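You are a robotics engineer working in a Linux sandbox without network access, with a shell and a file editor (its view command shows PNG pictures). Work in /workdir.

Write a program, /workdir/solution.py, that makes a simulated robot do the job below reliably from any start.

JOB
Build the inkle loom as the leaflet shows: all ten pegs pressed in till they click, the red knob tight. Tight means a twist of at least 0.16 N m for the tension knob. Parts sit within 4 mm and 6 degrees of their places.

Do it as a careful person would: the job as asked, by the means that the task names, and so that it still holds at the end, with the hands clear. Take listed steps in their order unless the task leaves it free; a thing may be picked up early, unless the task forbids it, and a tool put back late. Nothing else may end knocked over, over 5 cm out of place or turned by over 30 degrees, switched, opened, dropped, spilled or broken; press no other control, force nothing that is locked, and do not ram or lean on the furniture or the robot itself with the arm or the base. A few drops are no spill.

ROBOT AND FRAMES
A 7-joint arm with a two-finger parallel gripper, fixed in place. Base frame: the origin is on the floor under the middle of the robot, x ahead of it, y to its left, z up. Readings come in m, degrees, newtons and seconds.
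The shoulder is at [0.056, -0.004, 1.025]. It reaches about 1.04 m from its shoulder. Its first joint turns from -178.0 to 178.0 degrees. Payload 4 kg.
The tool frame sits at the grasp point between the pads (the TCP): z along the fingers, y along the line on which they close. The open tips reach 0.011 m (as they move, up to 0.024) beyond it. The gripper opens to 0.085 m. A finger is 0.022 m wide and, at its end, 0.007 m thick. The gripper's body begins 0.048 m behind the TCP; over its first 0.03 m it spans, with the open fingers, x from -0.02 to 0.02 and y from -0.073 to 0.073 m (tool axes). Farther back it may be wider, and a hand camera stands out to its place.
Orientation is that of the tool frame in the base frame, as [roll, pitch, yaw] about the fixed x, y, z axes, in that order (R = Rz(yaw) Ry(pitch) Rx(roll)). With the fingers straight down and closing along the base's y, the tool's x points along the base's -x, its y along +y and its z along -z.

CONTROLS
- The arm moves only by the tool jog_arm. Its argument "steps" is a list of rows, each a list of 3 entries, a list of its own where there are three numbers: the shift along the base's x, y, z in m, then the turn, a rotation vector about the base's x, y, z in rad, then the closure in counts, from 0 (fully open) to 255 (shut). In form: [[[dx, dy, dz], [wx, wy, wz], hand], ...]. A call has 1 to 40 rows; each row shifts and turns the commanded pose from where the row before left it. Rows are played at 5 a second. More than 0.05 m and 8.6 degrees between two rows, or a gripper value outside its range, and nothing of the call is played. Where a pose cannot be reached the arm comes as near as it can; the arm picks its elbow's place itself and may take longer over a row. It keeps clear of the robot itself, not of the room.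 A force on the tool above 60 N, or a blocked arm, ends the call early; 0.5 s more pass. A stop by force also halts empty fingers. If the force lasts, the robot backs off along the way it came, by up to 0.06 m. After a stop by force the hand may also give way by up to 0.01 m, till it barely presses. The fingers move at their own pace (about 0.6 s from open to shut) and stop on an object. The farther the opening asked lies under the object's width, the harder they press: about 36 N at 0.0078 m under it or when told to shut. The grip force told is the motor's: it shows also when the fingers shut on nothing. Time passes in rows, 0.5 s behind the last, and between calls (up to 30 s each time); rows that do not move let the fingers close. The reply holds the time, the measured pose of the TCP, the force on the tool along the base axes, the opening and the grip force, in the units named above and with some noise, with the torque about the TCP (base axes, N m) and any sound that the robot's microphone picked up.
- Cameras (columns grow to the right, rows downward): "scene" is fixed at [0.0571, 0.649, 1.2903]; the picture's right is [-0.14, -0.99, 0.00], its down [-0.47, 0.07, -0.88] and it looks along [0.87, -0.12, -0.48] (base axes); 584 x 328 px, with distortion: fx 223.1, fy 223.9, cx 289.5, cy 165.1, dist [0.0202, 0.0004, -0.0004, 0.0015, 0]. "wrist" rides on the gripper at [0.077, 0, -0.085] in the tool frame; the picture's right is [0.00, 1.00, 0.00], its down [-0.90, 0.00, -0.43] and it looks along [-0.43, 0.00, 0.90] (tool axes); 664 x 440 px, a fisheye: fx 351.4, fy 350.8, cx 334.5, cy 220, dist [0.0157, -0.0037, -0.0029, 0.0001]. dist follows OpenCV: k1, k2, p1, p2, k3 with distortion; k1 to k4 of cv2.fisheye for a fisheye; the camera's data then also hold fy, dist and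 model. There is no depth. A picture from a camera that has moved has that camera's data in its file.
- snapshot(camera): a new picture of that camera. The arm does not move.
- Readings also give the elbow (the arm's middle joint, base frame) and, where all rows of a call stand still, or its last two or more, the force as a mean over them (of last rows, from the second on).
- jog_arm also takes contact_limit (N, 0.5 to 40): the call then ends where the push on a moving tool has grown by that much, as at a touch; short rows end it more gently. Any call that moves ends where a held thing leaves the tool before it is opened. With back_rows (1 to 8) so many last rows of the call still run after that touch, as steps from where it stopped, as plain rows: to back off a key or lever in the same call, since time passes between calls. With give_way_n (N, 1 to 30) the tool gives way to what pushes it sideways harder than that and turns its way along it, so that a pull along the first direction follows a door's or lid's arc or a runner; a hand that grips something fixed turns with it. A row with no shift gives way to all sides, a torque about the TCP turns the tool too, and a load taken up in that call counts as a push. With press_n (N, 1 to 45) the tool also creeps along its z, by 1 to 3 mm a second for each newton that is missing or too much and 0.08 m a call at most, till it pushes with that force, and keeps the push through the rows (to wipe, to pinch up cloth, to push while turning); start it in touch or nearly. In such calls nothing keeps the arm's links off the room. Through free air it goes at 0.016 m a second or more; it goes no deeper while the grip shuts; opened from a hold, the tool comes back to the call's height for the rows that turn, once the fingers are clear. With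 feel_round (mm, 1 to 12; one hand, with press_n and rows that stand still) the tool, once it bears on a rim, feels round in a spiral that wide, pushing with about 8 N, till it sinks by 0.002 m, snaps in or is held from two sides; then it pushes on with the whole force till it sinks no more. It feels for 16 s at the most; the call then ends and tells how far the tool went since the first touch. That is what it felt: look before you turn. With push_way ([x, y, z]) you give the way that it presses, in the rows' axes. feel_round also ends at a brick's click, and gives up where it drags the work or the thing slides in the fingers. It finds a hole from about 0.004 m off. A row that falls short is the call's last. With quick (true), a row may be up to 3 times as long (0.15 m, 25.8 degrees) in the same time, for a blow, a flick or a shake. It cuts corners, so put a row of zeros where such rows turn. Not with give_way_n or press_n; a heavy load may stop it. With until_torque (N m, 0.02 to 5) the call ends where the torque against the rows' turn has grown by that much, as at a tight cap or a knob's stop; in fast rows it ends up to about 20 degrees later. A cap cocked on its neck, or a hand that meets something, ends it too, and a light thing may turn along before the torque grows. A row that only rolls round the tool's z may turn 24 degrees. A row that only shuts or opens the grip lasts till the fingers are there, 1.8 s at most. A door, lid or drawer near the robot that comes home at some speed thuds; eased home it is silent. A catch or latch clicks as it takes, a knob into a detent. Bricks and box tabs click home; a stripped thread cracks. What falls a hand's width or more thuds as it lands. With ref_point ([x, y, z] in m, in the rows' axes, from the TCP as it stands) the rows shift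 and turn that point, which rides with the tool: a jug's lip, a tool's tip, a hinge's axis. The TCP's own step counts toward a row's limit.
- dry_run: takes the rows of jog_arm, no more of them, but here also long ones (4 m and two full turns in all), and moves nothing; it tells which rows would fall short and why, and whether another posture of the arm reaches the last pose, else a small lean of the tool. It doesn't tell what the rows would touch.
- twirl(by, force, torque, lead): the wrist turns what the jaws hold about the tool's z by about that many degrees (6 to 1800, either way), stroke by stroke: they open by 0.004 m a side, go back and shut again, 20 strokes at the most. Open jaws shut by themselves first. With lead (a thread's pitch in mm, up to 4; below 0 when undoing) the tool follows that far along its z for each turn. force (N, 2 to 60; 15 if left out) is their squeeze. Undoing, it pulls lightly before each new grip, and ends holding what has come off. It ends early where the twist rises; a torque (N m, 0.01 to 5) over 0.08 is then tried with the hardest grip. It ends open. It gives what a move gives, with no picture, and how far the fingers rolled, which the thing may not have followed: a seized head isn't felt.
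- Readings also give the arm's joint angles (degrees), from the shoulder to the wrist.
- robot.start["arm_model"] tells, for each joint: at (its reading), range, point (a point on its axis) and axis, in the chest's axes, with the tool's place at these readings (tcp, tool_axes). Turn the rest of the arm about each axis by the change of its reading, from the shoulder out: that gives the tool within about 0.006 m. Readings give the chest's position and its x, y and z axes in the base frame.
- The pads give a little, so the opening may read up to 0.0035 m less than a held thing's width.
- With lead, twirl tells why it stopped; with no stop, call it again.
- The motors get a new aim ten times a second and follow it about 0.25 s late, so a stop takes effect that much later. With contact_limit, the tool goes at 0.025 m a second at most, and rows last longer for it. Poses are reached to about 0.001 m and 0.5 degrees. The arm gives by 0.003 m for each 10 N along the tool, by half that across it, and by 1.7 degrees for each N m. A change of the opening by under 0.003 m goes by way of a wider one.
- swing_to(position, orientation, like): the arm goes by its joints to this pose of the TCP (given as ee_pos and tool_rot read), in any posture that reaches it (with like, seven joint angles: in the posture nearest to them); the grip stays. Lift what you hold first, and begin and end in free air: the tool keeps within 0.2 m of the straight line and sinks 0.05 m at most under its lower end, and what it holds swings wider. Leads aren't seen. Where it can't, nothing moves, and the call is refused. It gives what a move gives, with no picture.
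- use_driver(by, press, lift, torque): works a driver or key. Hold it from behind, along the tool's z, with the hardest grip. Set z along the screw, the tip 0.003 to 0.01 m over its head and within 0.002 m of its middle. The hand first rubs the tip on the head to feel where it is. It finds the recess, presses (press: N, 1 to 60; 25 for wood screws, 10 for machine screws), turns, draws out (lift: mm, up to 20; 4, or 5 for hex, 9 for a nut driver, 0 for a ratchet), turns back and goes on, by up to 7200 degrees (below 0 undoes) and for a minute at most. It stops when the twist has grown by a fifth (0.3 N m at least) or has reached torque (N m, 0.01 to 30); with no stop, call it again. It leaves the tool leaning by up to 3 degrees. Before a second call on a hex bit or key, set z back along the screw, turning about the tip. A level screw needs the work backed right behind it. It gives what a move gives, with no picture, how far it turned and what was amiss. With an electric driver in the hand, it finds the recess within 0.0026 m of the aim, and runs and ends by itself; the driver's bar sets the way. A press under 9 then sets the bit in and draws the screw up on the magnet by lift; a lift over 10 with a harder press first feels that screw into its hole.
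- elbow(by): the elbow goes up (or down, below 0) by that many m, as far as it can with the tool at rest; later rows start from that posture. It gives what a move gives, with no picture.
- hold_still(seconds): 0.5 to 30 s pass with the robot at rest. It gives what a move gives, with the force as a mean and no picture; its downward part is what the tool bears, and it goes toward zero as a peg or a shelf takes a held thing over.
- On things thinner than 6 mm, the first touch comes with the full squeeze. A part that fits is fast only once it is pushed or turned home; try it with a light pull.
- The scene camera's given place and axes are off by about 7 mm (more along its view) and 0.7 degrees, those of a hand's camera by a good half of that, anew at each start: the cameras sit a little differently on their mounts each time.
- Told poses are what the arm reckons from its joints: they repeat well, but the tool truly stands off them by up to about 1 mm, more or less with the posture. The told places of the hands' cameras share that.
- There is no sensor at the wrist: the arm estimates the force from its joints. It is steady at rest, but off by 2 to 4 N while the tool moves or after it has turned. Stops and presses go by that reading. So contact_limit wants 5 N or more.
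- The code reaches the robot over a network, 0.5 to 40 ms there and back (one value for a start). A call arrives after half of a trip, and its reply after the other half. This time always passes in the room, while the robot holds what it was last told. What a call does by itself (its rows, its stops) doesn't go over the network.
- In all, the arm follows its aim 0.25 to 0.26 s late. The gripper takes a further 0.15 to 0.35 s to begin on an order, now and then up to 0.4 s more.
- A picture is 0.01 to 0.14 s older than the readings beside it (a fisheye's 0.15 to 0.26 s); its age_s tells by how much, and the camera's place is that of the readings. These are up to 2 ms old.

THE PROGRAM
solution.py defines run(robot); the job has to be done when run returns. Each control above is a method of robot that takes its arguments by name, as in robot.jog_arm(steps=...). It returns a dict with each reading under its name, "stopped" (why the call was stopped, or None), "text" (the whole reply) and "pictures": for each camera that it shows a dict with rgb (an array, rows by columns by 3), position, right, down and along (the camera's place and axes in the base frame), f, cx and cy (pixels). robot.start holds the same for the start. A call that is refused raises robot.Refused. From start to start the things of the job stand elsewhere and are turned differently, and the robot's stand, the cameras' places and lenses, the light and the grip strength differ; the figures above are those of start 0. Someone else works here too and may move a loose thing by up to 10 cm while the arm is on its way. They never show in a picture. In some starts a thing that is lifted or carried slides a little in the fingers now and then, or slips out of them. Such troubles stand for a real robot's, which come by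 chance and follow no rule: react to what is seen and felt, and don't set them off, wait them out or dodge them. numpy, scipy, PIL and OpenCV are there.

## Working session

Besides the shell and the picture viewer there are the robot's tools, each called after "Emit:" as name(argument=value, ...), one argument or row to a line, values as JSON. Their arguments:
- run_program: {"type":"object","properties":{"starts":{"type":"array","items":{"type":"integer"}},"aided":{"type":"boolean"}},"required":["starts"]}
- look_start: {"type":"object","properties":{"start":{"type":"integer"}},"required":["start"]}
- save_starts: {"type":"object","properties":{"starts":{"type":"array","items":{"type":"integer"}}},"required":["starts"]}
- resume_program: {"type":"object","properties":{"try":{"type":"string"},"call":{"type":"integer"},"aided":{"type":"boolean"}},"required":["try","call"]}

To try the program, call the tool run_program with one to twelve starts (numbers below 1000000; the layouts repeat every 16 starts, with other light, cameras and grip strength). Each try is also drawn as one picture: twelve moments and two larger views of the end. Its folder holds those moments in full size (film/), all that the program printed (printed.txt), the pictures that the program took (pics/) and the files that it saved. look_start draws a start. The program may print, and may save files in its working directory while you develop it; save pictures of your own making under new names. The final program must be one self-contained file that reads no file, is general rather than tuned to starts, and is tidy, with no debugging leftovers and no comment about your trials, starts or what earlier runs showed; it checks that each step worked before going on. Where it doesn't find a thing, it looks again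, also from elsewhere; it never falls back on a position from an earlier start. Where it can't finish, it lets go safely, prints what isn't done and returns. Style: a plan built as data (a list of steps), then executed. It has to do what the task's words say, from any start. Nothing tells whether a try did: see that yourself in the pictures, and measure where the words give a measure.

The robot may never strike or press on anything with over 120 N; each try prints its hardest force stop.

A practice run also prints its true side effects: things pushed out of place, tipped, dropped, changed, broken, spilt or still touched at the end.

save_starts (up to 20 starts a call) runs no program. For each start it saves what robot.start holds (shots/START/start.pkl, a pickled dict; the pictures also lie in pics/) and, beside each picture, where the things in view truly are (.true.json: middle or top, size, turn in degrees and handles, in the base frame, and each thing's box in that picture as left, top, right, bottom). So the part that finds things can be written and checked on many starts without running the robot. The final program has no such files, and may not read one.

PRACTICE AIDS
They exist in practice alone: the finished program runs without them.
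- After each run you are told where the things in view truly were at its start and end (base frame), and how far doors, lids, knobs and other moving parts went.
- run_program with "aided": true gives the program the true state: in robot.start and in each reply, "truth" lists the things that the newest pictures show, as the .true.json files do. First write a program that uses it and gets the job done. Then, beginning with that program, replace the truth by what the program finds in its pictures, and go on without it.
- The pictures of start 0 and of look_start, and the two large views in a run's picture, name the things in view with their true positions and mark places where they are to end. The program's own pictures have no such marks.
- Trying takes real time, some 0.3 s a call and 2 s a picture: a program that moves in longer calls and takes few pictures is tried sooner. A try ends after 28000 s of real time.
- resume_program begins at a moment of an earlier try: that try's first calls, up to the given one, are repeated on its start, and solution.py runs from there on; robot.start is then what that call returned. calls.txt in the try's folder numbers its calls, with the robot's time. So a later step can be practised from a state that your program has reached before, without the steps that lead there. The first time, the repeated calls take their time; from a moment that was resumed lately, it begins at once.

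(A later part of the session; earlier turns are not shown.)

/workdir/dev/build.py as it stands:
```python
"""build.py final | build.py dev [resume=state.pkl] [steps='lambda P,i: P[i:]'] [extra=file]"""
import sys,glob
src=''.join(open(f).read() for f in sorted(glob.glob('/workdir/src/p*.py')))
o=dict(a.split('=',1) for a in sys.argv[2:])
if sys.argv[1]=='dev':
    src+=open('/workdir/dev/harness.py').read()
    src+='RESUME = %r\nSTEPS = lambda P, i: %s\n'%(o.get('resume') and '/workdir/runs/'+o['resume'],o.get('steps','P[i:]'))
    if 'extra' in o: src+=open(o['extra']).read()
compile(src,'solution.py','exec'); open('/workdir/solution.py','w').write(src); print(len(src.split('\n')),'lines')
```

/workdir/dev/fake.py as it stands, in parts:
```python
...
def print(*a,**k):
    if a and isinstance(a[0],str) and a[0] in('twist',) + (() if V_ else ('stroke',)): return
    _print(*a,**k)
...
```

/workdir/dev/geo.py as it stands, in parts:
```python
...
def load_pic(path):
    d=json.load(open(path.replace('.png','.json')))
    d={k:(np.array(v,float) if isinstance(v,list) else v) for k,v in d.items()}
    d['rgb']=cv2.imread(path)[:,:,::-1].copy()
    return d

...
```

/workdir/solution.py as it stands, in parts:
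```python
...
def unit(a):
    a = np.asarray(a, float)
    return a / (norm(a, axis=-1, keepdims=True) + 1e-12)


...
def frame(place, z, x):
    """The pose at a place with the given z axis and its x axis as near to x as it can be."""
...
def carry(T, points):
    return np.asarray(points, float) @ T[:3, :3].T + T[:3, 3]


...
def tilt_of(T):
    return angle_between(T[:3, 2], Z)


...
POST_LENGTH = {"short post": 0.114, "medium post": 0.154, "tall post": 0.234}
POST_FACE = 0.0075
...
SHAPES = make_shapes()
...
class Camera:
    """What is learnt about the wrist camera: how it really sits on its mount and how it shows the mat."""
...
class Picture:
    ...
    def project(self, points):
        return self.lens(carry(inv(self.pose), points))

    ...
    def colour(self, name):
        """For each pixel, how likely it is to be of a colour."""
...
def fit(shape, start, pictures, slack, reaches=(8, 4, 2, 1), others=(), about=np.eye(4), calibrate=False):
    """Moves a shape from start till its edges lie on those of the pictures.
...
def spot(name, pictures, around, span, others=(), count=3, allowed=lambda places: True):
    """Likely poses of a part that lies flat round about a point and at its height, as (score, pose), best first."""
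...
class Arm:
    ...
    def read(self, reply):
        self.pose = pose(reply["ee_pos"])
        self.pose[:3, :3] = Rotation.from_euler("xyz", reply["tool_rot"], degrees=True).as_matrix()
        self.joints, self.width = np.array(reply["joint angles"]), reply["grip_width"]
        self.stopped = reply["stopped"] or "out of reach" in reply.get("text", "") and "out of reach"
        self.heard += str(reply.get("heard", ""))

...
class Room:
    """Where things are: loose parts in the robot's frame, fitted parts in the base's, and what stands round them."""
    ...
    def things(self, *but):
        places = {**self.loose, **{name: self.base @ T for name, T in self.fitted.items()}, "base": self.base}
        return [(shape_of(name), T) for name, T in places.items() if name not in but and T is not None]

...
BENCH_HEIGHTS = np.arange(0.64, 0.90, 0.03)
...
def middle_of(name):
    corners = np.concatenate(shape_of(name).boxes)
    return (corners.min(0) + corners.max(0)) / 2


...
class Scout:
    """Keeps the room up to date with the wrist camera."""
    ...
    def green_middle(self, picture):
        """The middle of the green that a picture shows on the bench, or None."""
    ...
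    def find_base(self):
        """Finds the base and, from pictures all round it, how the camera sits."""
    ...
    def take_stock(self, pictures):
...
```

```bash
cd /workdir && sed -n 382,443p solution.py; grep -n "CALIBRATION_VIEWS =" -A3 solution.py; grep -n "REST_HEIGHT =" -A3 solution.py; sed -n 724,772p solution.py; grep -n "def load_pic" -A8 dev/geo.py; sed -n 1497,1528p solution.py; sed -n 1563,1586p solution.py; sed -n 1738,1809p solution.py
```

```text
class Camera:
    """What is learnt about the wrist camera: how it really sits on its mount and how it shows the mat."""

    def __init__(self):
        self.correction = np.eye(4)
        self.green = None


class Picture:
    def __init__(self, data, tool, width, camera):
        self.rgb = cv2.GaussianBlur(np.asarray(data["rgb"], np.float32), (0, 0), 0.6)
        self.told = frame(data["position"], np.array(data["along"]), np.array(data["right"]))
        self.focus, self.centre = np.array([data["f"], data["fy"]]), np.array([data["cx"], data["cy"]])
        self.bend = np.r_[data["dist"][::-1], 1]
        self.tool, self.width, self.camera = tool, width, camera
        self.classes = None
        self.mask_fingers()

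    @property
    def pose(self):
        return self.told @ self.camera.correction

    def lens(self, points):
        """The pixels of points given in the camera's frame."""
        off = norm(points[..., :2], axis=-1, keepdims=True) + 1e-12
        angle = np.arctan2(off, points[..., 2:])
        radius = angle * np.polyval(self.bend, np.minimum(angle, 1.3) ** 2)
        return points[..., :2] / off * radius * self.focus + self.centre

    def project(self, points):
        return self.lens(carry(inv(self.pose), points))

    def shows(self, point):
        return resample(self.free, self.project(point)[None, None]).min() > 0.9

    def mask_fingers(self):
        self.free = np.zeros(self.rgb.shape[:2], np.float32)
        self.free[2:-2, 2:-2] = 1
        for low, high in finger_boxes(self.width):
            pixels = self.project(carry(self.tool, box_points(low - 0.0007, high + 0.0007, 0.01)))
            cv2.fillConvexPoly(self.free, cv2.convexHull(pixels.round().astype(np.int32)), 0)

    def colour(self, name):
        """For each pixel, how likely it is to be of a colour."""
        if self.classes is None:
            green = greenish(self.rgb) & (self.free > 0)
            if green.sum() > 8000 or self.camera.green is None:
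                self.camera.green = np.median(self.rgb[green], 0) if green.any() else np.full(3, 128.0)
            logs = np.log((self.rgb + 4) / (self.camera.green + 4))
            tone = np.stack([logs[..., 0] - logs[..., 1], logs[..., 2] - logs[..., 1], logs[..., 1]], -1)
            odds, burnt = {}, self.rgb[..., 0] > 249
            for kind, (mean, spread) in COLOURS.items():
                off = (tone - mean) / spread
                off[..., 0] = np.where(burnt & (off[..., 0] < 0), off[..., 0] / 4, off[..., 0])
                odds[kind] = (1 + (off ** 2).sum(-1) / 4) ** -4
            odds["mat"] *= ~burnt
            total = sum(odds.values()) + 0.002
            self.classes = {kind: np.float32(value / total) for kind, value in odds.items()}
            self.classes["brown"] += self.classes["shaded"]
            self.classes["hole"] = self.classes["dark"] + self.classes["brown"]
        return self.classes[name]

878:CALIBRATION_VIEWS = [(0.2, 0.34, 0, 0, 0), (0, 0.22, -20, 0, 90), (0, 0.22, 0, 25, 0),
879-                     (0, 0.22, 20, 0, -90), (0, 0.22, 0, -8, 0), (-0.2, 0.34, 0, 0, 0)]
880-PEG_COUNT = sum(len(peg_holes(name)) for name in POST_LENGTH)
881-
873:REST_HEIGHT = {"tall post": POST_FACE, "medium post": POST_FACE, "short post": POST_FACE,
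874-               "block": 0.011, "washer": 0.001, "knob": 0.008, "peg": 0.007}
875-# How much higher a part may lie: on its rack, on its plinth or beside the mat.
876-OTHER_HEIGHT = {"peg": 0.005, "washer": 0.008, "knob": -0.008}
class Room:
    """Where things are: loose parts in the robot's frame, fitted parts in the base's, and what stands round them."""
    base: np.ndarray = None
    mat: np.ndarray = None
    loose: dict = field(default_factory=dict)
    fitted: dict = field(default_factory=dict)
    fixtures: dict = field(default_factory=dict)

    def lay_out(self, mat):
        """Notes the mat, the table under it and the space behind it, where the leaflet stands."""
        half = np.array(MAT_SIZE) / 2
        self.mat = mat
        self.fixtures = {
            "mat": (Shape(1).box((*-half[:2], -1), (*half[:2], 0)), mat),
            "table": (Shape(1).box((-2, -0.4, -1), (2, 1, -MAT_SIZE[2])), mat),
            "leaflet": (Shape(1).box((-0.45, 0, 0), (0.45, 1, 0.27)), mat @ pose(Y * (half[1] + 0.02), X * -12))}

    def note_cradles(self):
        """A peg or washer that lies raised above the mat has its rack or plinth under it."""
        for name, T in self.loose.items():
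            place = carry(inv(self.mat), T[:3, 3])
            if kind_of(name) == "peg" and place[2] > 0.0095:
                self.fixtures[f"rack of {name}"] = RACK, frame(T[:3, 3], Z, np.cross(T[:3, 1], Z))
            if name == "washer" and place[2] > 0.005:
                self.fixtures["plinth"] = PLINTH, self.mat @ pose(place)

    def on_mat(self, points, inset=0):
        return (np.abs(carry(inv(self.mat), points)[..., :2]) < np.array(MAT_SIZE[:2]) / 2 - inset).all(-1)

    def things(self, *but):
        places = {**self.loose, **{name: self.base @ T for name, T in self.fitted.items()}, "base": self.base}
        return [(shape_of(name), T) for name, T in places.items() if name not in but and T is not None]

    def gaps(self, path, points, *but):
        """How far points that ride along a path keep from each box in the room, up to 0.03."""
        cloud, gaps = np.concatenate([carry(T, points) for T in path]), []
        for shape, T in self.things(*but) + [thing for name, thing in self.fixtures.items() if name not in but]:
            for low, high in shape.boxes:
                top = T[2, 3] + np.maximum(T[2, :3] * low, T[2, :3] * high).sum()
                near = carry(inv(T), cloud[cloud[:, 2] < top + 0.03])
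                gaps.append(np.maximum(low - near, near - high).max(-1).min(initial=0.03))
        return np.array(gaps)

    def gap(self, path, points, *but):
        return self.gaps(path, points, *but).min(initial=0.03)


NO_LOAD = np.zeros((0, 3))

4:def load_pic(path):
5-    d=json.load(open(path.replace('.png','.json')))
6-    d={k:(np.array(v,float) if isinstance(v,list) else v) for k,v in d.items()}
7-    d['rgb']=cv2.imread(path)[:,:,::-1].copy()
8-    return d
9-
10-def axes(p):
11-    M=np.array([p['right'],p['down'],p['along']],float)
12-    U,_,Vt=np.linalg.svd(M)
    def fetch(self, name, goals):
        """Takes a part so that it suits one of the goals; lays it down afresh or pulls it nearer first if need be."""
        kind, planner = kind_of(name), self.planner
        holds, fitting = holds_of(kind), fitting_holds(kind)
        usable = functools.cache(lambda place: planner.choose(name, place.pose, fitting, goals))
        for _ in range(6):
            self.scout.locate(name)
            T = self.room.loose[name]
            fit_to_use = kind not in ("block", "knob") or tilt_of(T) < 12
            choice = fit_to_use and planner.choose(name, T, fitting, goals)
            if choice:
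                self.pick(name, choice[0], choice[2])
                return choice[1]
            if kind in POST_LENGTH and tilt_of(T) > 135:
                self.stand_backwards(name)
            elif (self.relay(name, holds, planner.free_places(name, min(fitting, key=cost_of)), usable)
                  or self.relay(name, holds, planner.free_places(name, min(holds, key=cost_of)))):
                continue
            elif name == "washer":
                self.sweep_washer()
            else:
                self.drag(name)
        raise Trouble(f"the {kind} cannot be taken the right way round")

    def relay(self, name, holds, places, *welcome):
        """Moves a part to one of some places; tells whether there was a way."""
        choice = self.planner.choose(name, self.room.loose[name], holds, places, *welcome)
        if choice:
            self.pick(name, choice[0], choice[2])
            self.lay_down(choice[1])
        return bool(choice)

    def find_kit(self):
        self.scout.find_base()
        self.scout.survey()

    def set_block(self):
        self.lower(self.fetch("block", [Goal(self.room.base @ SEATS["block"], Z * 0.050)]), STUD[2])
        self.release(self.hold)
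        self.scout.check_seat("block", SEATS["block"])

    def set_washer(self):
        """The fingertips meet the block before the washer does; it slides the last bit down the stud by itself."""
        above = shifted(self.room.base @ SEATS["washer"], Z * 0.009)
        goal = self.fetch("washer", [Goal(above @ pose(turn=Z * spin), Z * 0.020) for spin in range(0, 360, 30)])
        tips = carry(self.hold.tool, hand_points(self.hold.width))[:, 2].min()
        drop = 0.010 + tips
        self.lower(Goal(shifted(goal.pose, Z * -drop), goal.lead), drop + 0.001)
        self.release(self.hold)
        self.scout.check_seat("washer", SEATS["washer"])

    def set_post(self, name):
        self.lower(self.fetch(name, [Goal(self.room.base @ SEATS[name], Z * 0.045)]), MORTISE_DEPTH)
        self.release(self.hold)
        self.scout.check_seat(name, SEATS[name])

    def stand_clear(self):
        self.pilot.look(self.room.base[:3, 3], 0.42)

    def recover(self):
        """After trouble: sees where the base is now, and lays down what the hand holds or looks for what it lost."""
        arm, room, name = self.arm, self.room, self.held
        self.setbacks += 1
        lost = name and abs(arm.width - self.hold.width) > 0.006
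        if lost:
            self.release(self.hold)
        if self.scout.surveys:
            picture = self.pilot.look(room.base[:3, 3], 0.38)
            self.scout.check_base(picture, *[self.in_hand()] if self.held else [])
        if lost and name in SEATS:
            with suppress(Trouble):
                self.scout.check_seat(name, SEATS[name])
        if lost:
            self.scout.survey()
        if self.held:
            here, goals = self.in_hand()[1], self.planner.free_places(name, self.hold)
            if not goals:
                raise Trouble(f"there is no room to lay the {kind_of(name)} down")
            self.lay_down(min(goals, key=lambda goal: goal.cost + norm(turn_between(here, goal.pose)) / 5))


@dataclass
class Step:
    """One step of the plan; if it fits a part, it is done once that part sits in its place."""
    words: str
    action: object
    arguments: tuple = ()
    part: str = None


PLAN = [
    Step("find the base and the parts", Builder.find_kit),
    Step("set the tension block over the stud", Builder.set_block, part="block"),
    Step("put the washer on the stud", Builder.set_washer, part="washer"),
    Step("start the knob on the stud", Builder.start_knob, part="knob"),
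    Step("wind the knob down", Builder.wind_knob_down),
    Step("line the block up", Builder.line_block_up),
    Step("turn the knob tight", Builder.tighten_knob),
    *(Step(f"stand the {post} in its mortise", Builder.set_post, (post,), post)
      for post in ("short post", "medium post", "tall post")),
    *(Step(f"press peg {number} into the {post}", Builder.press_peg, (post, number))
      for post in ("short post", "tall post", "medium post") for number in range(1, len(peg_holes(post)) + 1)),
    Step("take the hand clear", Builder.stand_clear),
]
TRIES = 8


def attempt(builder, step, refusal):
    """Does a step, trying again after trouble; tells whether it is done."""
    builder.setbacks = 0
    for again in range(TRIES):
        try:
            if again:
                builder.recover()
            if step.part not in builder.room.fitted:
                step.action(builder, *step.arguments)
            return True
        except (Trouble, refusal) as trouble:
            print(f"{step.words}: {trouble}")
    with suppress(Trouble, refusal):
        builder.recover()
    return False


def run(robot):
    builder = Builder(robot)
    left = list(itertools.dropwhile(lambda step: attempt(builder, step, robot.Refused), PLAN))
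    print("Not done: " + "; ".join(step.words for step in left) if left else "The loom is built.")
```

```bash
cd /workdir && cat > tmp/m337.py <<'E'
import cv2,numpy as np
ids=[30,33,37,40,44,48,346,349,352,355,358,361]
ims=[]
for i in ids:
    im=cv2.imread(f'runs/074_start337/pics/{i:03d}_wrist.png'); im=cv2.resize(im,(440,292),interpolation=cv2.INTER_AREA); cv2.putText(im,str(i),(5,20),0,0.7,(0,0,255),2); ims.append(im)
cv2.imwrite('tmp/m337.png',np.vstack([np.hstack(ims[k:k+3]) for k in range(0,12,3)]))
E
python3 tmp/m337.py
```

```text
(no output)
```

View /workdir/tmp/m337.png

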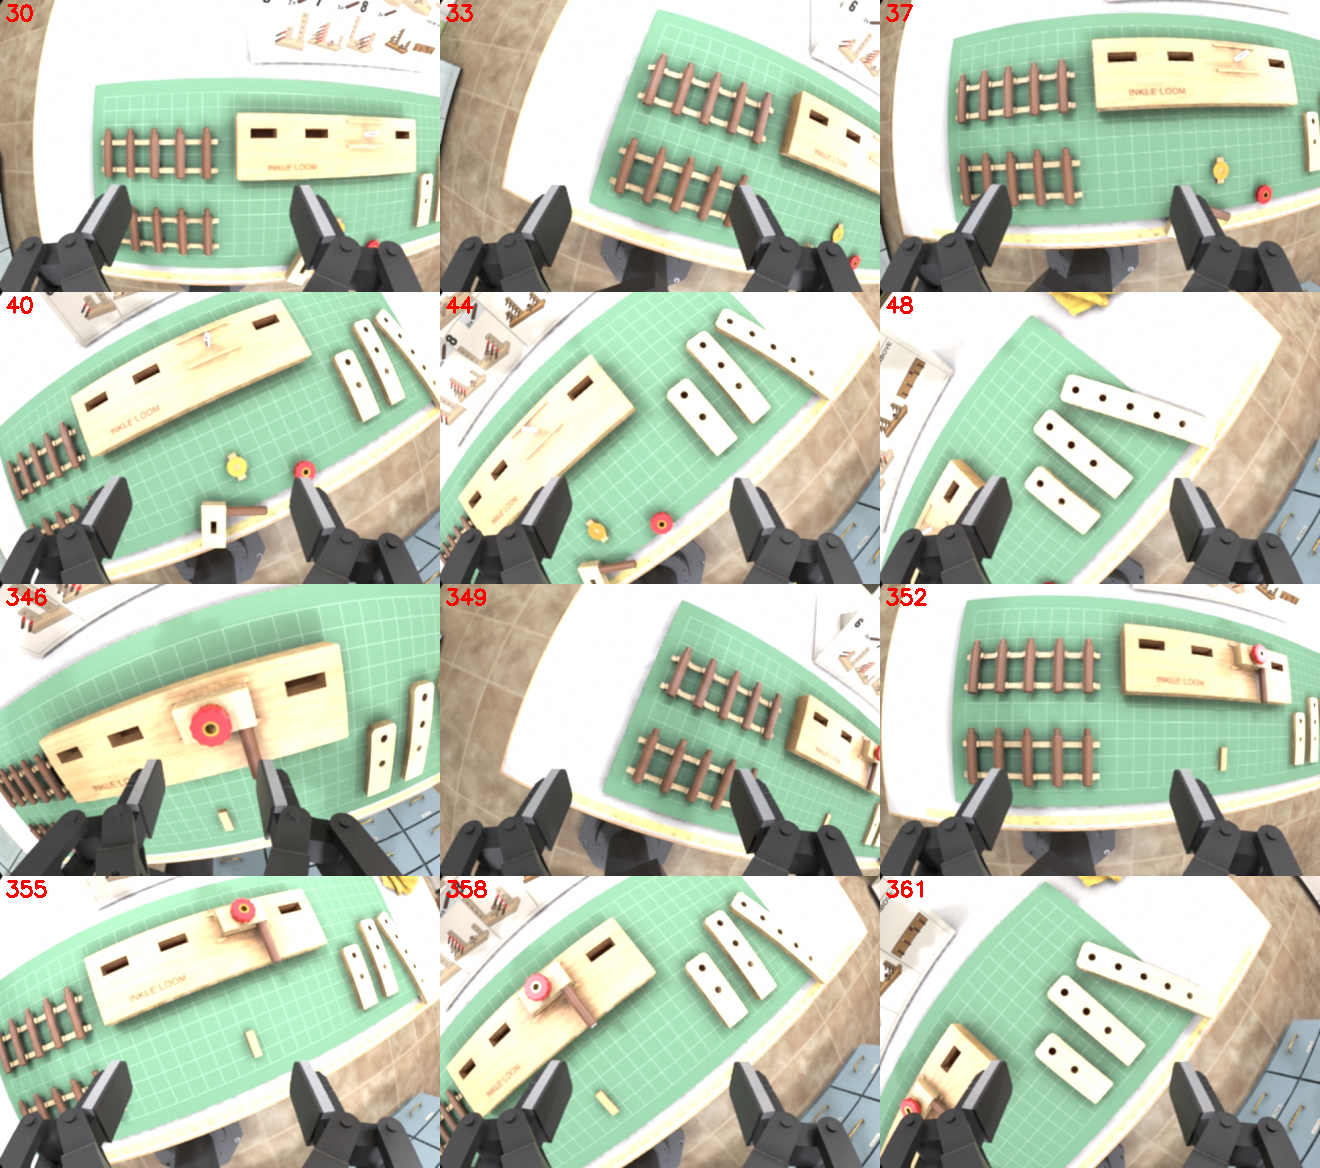

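```bash
cd /workdir && grep -n "^COLOURS" -A12 solution.py; cat > tmp/off.py <<'E'
import sys,glob,os,time,json
sys.path.insert(0,'/workdir/dev'); import geo
exec(compile(open(sys.argv[1]).read(),'sol','exec'))
np.set_printoptions(precision=3,suppress=True,linewidth=200)
run_dir=sys.argv[2]
files=sorted(glob.glob(run_dir+'/pics/*_wrist.png'),key=lambda f:int(os.path.basename(f).split('_')[0]))
MOUNT=frame((0.077,0,-0.085),unit(np.array([-0.43,0,0.90])),np.array([0,1.,0]))
cam=Camera()
def pic(f):
    d=geo.load_pic(f); told=frame(d['position'],d['along'],d['right'])
    return Picture(d,told@inv(MOUNT),0.085,cam)
class P:
    def __init__(s): s.room=Room(); s.arm=type('A',(),{})(); s.arm.camera=cam; s.q=[]
    def look(s,*a,**k): return pic(s.q.pop(0))
p=P(); sc=Scout(p)
g=pic(files[1])
def glimpse():
    at=sc.green_middle(g)
    spots=[spot("base",[g],np.r_[at[:2],z],0.45,count=1)[0] for z in BENCH_HEIGHTS]
    score,T=max(spots,key=lambda s:s[0])
    return fit(SHAPES["base"],T,[g],(0.02,0.02,0.03,0.01,0.01,4),(14,8,4,2,1)).pose
sc.glimpse_base=glimpse
k=int(sys.argv[3]) if len(sys.argv)>3 else 2
p.q=files[k:k+6]; sc.find_base(); print('base',p.room.base[:3,3])
pics=[pic(f) for f in files[k+6:k+11]]
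for name in POST_LENGTH:
    print(name,[(round(float(s),2),carry(T,middle_of(name)).round(3)) for s,T in spot(name,pics,np.r_[p.room.mat[:2,3],p.room.mat[2,3]+POST_FACE],0.58,p.room.things(name),3)])
t=time.time(); sc.take_stock(pics); print('t',time.time()-t)
for n,T in p.room.loose.items():
    if not n.startswith('peg'): print(n,carry(T,middle_of(n)),round(tilt_of(T)))
print('pegs',sum(n.startswith('peg') for n in p.room.loose))
q=pics[-1]; px=q.project(np.array([0.684,-0.009,0.764])+np.array([0.008,0.008,0])).astype(int); q.colour('wood'); print(q.rgb[px[1],px[0]],cam.green,{k:round(float(v[px[1],px[0]]),2) for k,v in q.classes.items()})
E
timeout 100 python3 tmp/off.py solution.py runs/074_start337 3
```

```text
359:COLOURS = {
360-    "mat": ((0.0, 0.0, -0.1), (0.10, 0.10, 0.8)),
361-    "table": ((0.31, 0.22, 0.2), (0.07, 0.06, 0.6)),
362-    "wood": ((0.46, -0.01, 0.3), (0.07, 0.06, 0.25)),
363-    "brown": ((0.57, 0.07, -0.55), (0.09, 0.09, 0.3)),
364-    "shaded": ((0.60, 0.04, -1.45), (0.09, 0.09, 0.4)),
365-    "brass": ((0.50, -0.48, 0.2), (0.14, 0.14, 0.4)),
366-    "red": ((1.20, 0.28, -0.5), (0.28, 0.12, 0.5)),
367-    "dark": ((0.35, 0.10, -1.7), (0.40, 0.40, 0.4)),
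368-}
369-
370-
371-def resample(image, pixels):
base [0.598 0.243 0.785]
short post [(0.36, array([0.45 , 0.078, 0.758])), (0.35, array([0.177, 0.305, 0.758])), (0.35, array([0.287, 0.193, 0.758]))]
medium post [(0.34, array([0.31 , 0.303, 0.758])), (0.34, array([0.34 , 0.333, 0.758])), (0.34, array([0.275, 0.325, 0.758]))]
tall post [(0.35, array([0.28 , 0.383, 0.758])), (0.35, array([0.282, 0.333, 0.758])), (0.34, array([0.307, 0.358, 0.758]))]
t 50.78597283363342
block [0.417 0.104 0.761] 0
washer [0.499 0.13  0.759] 0
knob [0.525 0.034 0.759] 7
tall post [0.327 0.196 0.777] 144
pegs 10
[254.805 254.942 254.831] [167.443 223.724 183.388] {'mat': 0.0, 'table': 0.85, 'wood': 0.0, 'brown': 0.02, 'shaded': 0.0, 'brass': 0.0, 'red': 0.13, 'dark': 0.0, 'hole': 0.02}
```

```bash
cd /workdir && python3 - <<'E'
f='src/p3_vision.py'; s=open(f).read()
a='''            self.classes["brown"] += self.classes["shaded"]
'''
b='''            self.classes["wood"] += self.classes["table"] * (self.rgb[..., 1] > 249) * hull_of(green)
'''+a
assert s.count(a)==1; s=s.replace(a,b)
a='''        """For each pixel, how likely it is to be of a colour."""
'''
b='''        """For each pixel, how likely it is to be of a colour. What is burnt out white on the mat is wood."""
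'''
assert s.count(a)==1; s=s.replace(a,b)
a='''class Camera:
'''
b='''def hull_of(mask):
    """Ones within the convex outline of a mask's larger patches."""
    _, labels, sizes, _ = cv2.connectedComponentsWithStats(mask.astype(np.uint8))
    points = cv2.findNonZero((mask & (sizes[labels, 4] > 1500)).astype(np.uint8))
    inside = np.zeros(mask.shape, np.float32)
    return inside if points is None else cv2.fillConvexPoly(inside, cv2.convexHull(points), 1)


'''+a
assert s.count(a)==1; s=s.replace(a,b)
open(f,'w').write(s)
E
python3 dev/build.py final; diff solution.py tmp/final_071.py; (timeout 60 python3 tmp/off.py solution.py runs/074_start337 3)
```

```text
1819 lines
382,389d381
< def hull_of(mask):
<     """Ones within the convex outline of a mask's larger patches."""
<     _, labels, sizes, _ = cv2.connectedComponentsWithStats(mask.astype(np.uint8))
<     points = cv2.findNonZero((mask & (sizes[labels, 4] > 1500)).astype(np.uint8))
<     inside = np.zeros(mask.shape, np.float32)
<     return inside if points is None else cv2.fillConvexPoly(inside, cv2.convexHull(points), 1)
< 
< 
433c425
<         """For each pixel, how likely it is to be of a colour. What is burnt out white on the mat is wood."""
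---
>         """For each pixel, how likely it is to be of a colour."""
448d439
<             self.classes["wood"] += self.classes["table"] * (self.rgb[..., 1] > 249) * hull_of(green)
base [0.598 0.243 0.785]
short post [(0.79, array([ 0.685, -0.01 ,  0.758])), (0.72, array([ 0.735, -0.06 ,  0.758])), (0.65, array([ 0.822, -0.082,  0.758]))]
medium post [(0.75, array([ 0.75 , -0.045,  0.758])), (0.62, array([ 0.815, -0.1  ,  0.758])), (0.6, array([ 0.832, -0.065,  0.758]))]
tall post [(0.53, array([ 0.815, -0.102,  0.758])), (0.51, array([ 0.802, -0.137,  0.758])), (0.47, array([ 0.72 , -0.072,  0.758]))]
t 24.863281965255737
medium post [ 0.749 -0.046  0.759] 3
short post [ 0.685 -0.01   0.76 ] 5
block [0.417 0.104 0.761] 0
washer [0.499 0.13  0.759] 0
knob [0.525 0.034 0.759] 7
tall post [ 0.802 -0.136  0.759] 5
pegs 10
[254.805 254.942 254.831] [167.443 223.724 183.388] {'mat': 0.0, 'table': 0.85, 'wood': 0.85, 'brown': 0.02, 'shaded': 0.0, 'brass': 0.0, 'red': 0.13, 'dark': 0.0, 'hole': 0.02}
```

Emit:
run_program(
  starts=[337,338],
)

```text
start 337: the program ran to its end; ended at 1073 s after 694 calls; force stops 0; side effects: none; picture: runs/075_start337/film.png
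truly, at the start (base frame, m): short post middle [0.684, -0.009, 0.758], turned -45.0 degrees; tall post middle [0.801, -0.136, 0.758], turned -23.0 degrees; medium post middle [0.749, -0.046, 0.758], turned -45.0 degrees; tension block middle [0.417, 0.104, 0.762], turned 20.0 degrees; brass washer middle [0.498, 0.131, 0.76], turned -45.0 degrees; warp peg middle [0.223, 0.421, 0.763], turned -45.0 degrees; warp peg middle [0.253, 0.391, 0.763], turned -45.0 degrees; warp peg middle [0.282, 0.362, 0.763], turned -45.0 degrees; warp peg middle [0.312, 0.332, 0.763], turned -45.0 degrees; warp peg middle [0.342, 0.302, 0.763], turned -45.0 degrees; warp peg middle [0.315, 0.513, 0.763], turned -45.0 degrees; warp peg middle [0.345, 0.483, 0.763], turned -45.0 degrees; warp peg middle [0.374, 0.454, 0.763], turned -45.0 degrees; warp peg middle [0.404, 0.424, 0.763], turned -45.0 degrees; warp peg middle [0.434, 0.394, 0.763], turned -45.0 degrees; tension knob middle [0.525, 0.034, 0.759], turned 26.0 degrees
truly, at the end (base frame, m): short post middle [0.52, 0.354, 0.816], turned -45.0 degrees; tall post middle [0.579, 0.293, 0.876], turned -45.0 degrees; medium post middle [0.71, 0.162, 0.836], turned -45.0 degrees; tension block middle [0.628, 0.205, 0.796], turned -45.0 degrees; warp peg middle [0.682, 0.135, 0.893], turned -45.0 degrees; warp peg middle [0.683, 0.136, 0.813], turned -45.0 degrees; warp peg middle [0.551, 0.265, 0.934], turned -45.0 degrees; warp peg middle [0.552, 0.266, 0.854], turned -45.0 degrees; warp peg middle [0.553, 0.267, 0.814], turned -45.0 degrees; warp peg middle [0.682, 0.135, 0.853], turned -45.0 degrees; warp peg middle [0.55, 0.264, 0.974], turned -45.0 degrees; warp peg middle [0.551, 0.265, 0.894], turned -45.0 degrees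; warp peg middle [0.492, 0.326, 0.854], turned -45.0 degrees; warp peg middle [0.493, 0.327, 0.814], turned -45.0 degrees; tension knob middle [0.647, 0.227, 0.817], turned -62.0 degrees; loom base middle [0.602, 0.245, 0.784], turned -45.0 degrees
The loom is built.

start 338: the program ran to its end; ended at 1014 s after 687 calls; force stops 0; side effects: none; picture: runs/075_start338/film.png
truly, at the start (base frame, m): short post middle [0.633, -0.09, 0.758], turned -140.0 degrees; tall post middle [0.939, -0.14, 0.758], turned -56.0 degrees; medium post middle [0.747, -0.101, 0.758], turned -139.0 degrees; tension block middle [0.498, 0.122, 0.762], turned 45.0 degrees; brass washer middle [0.569, 0.06, 0.76], turned -45.0 degrees; warp peg middle [0.294, 0.35, 0.763], turned -45.0 degrees; warp peg middle [0.323, 0.321, 0.763], turned -45.0 degrees; warp peg middle [0.353, 0.291, 0.763], turned -45.0 degrees; warp peg middle [0.383, 0.261, 0.763], turned -45.0 degrees; warp peg middle [0.413, 0.232, 0.763], turned -45.0 degrees; warp peg middle [0.386, 0.442, 0.763], turned -45.0 degrees; warp peg middle [0.415, 0.413, 0.763], turned -45.0 degrees; warp peg middle [0.445, 0.383, 0.763], turned -45.0 degrees; warp peg middle [0.475, 0.353, 0.763], turned -45.0 degrees; warp peg middle [0.504, 0.324, 0.763], turned -45.0 degrees; tension knob middle [0.525, 0.019, 0.759], turned -154.0 degrees
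truly, at the end (base frame, m): short post middle [0.588, 0.283, 0.816], turned -45.0 degrees; tall post middle [0.648, 0.222, 0.876], turned -45.0 degrees; medium post middle [0.779, 0.093, 0.836], turned -45.0 degrees; tension block middle [0.697, 0.135, 0.796], turned -45.0 degrees; warp peg middle [0.751, 0.065, 0.893], turned -45.0 degrees; warp peg middle [0.753, 0.066, 0.813], turned -45.0 degrees; warp peg middle [0.62, 0.194, 0.933], turned -45.0 degrees; warp peg middle [0.621, 0.196, 0.853], turned -45.0 degrees; warp peg middle [0.622, 0.196, 0.813], turned -45.0 degrees; warp peg middle [0.753, 0.066, 0.853], turned -45.0 degrees; warp peg middle [0.62, 0.194, 0.973], turned -45.0 degrees; warp peg middle [0.62, 0.195, 0.893], turned -45.0 degrees; warp peg middle [0.561, 0.256, 0.854], turned -45.0 degrees; warp peg middle [0.562, 0.257, 0.813], turned -45.0 degrees; tension knob middle [0.717, 0.157, 0.817], turned 112.0 degrees; loom base middle [0.671, 0.175, 0.784], turned -45.0 degrees
The loom is built.
```

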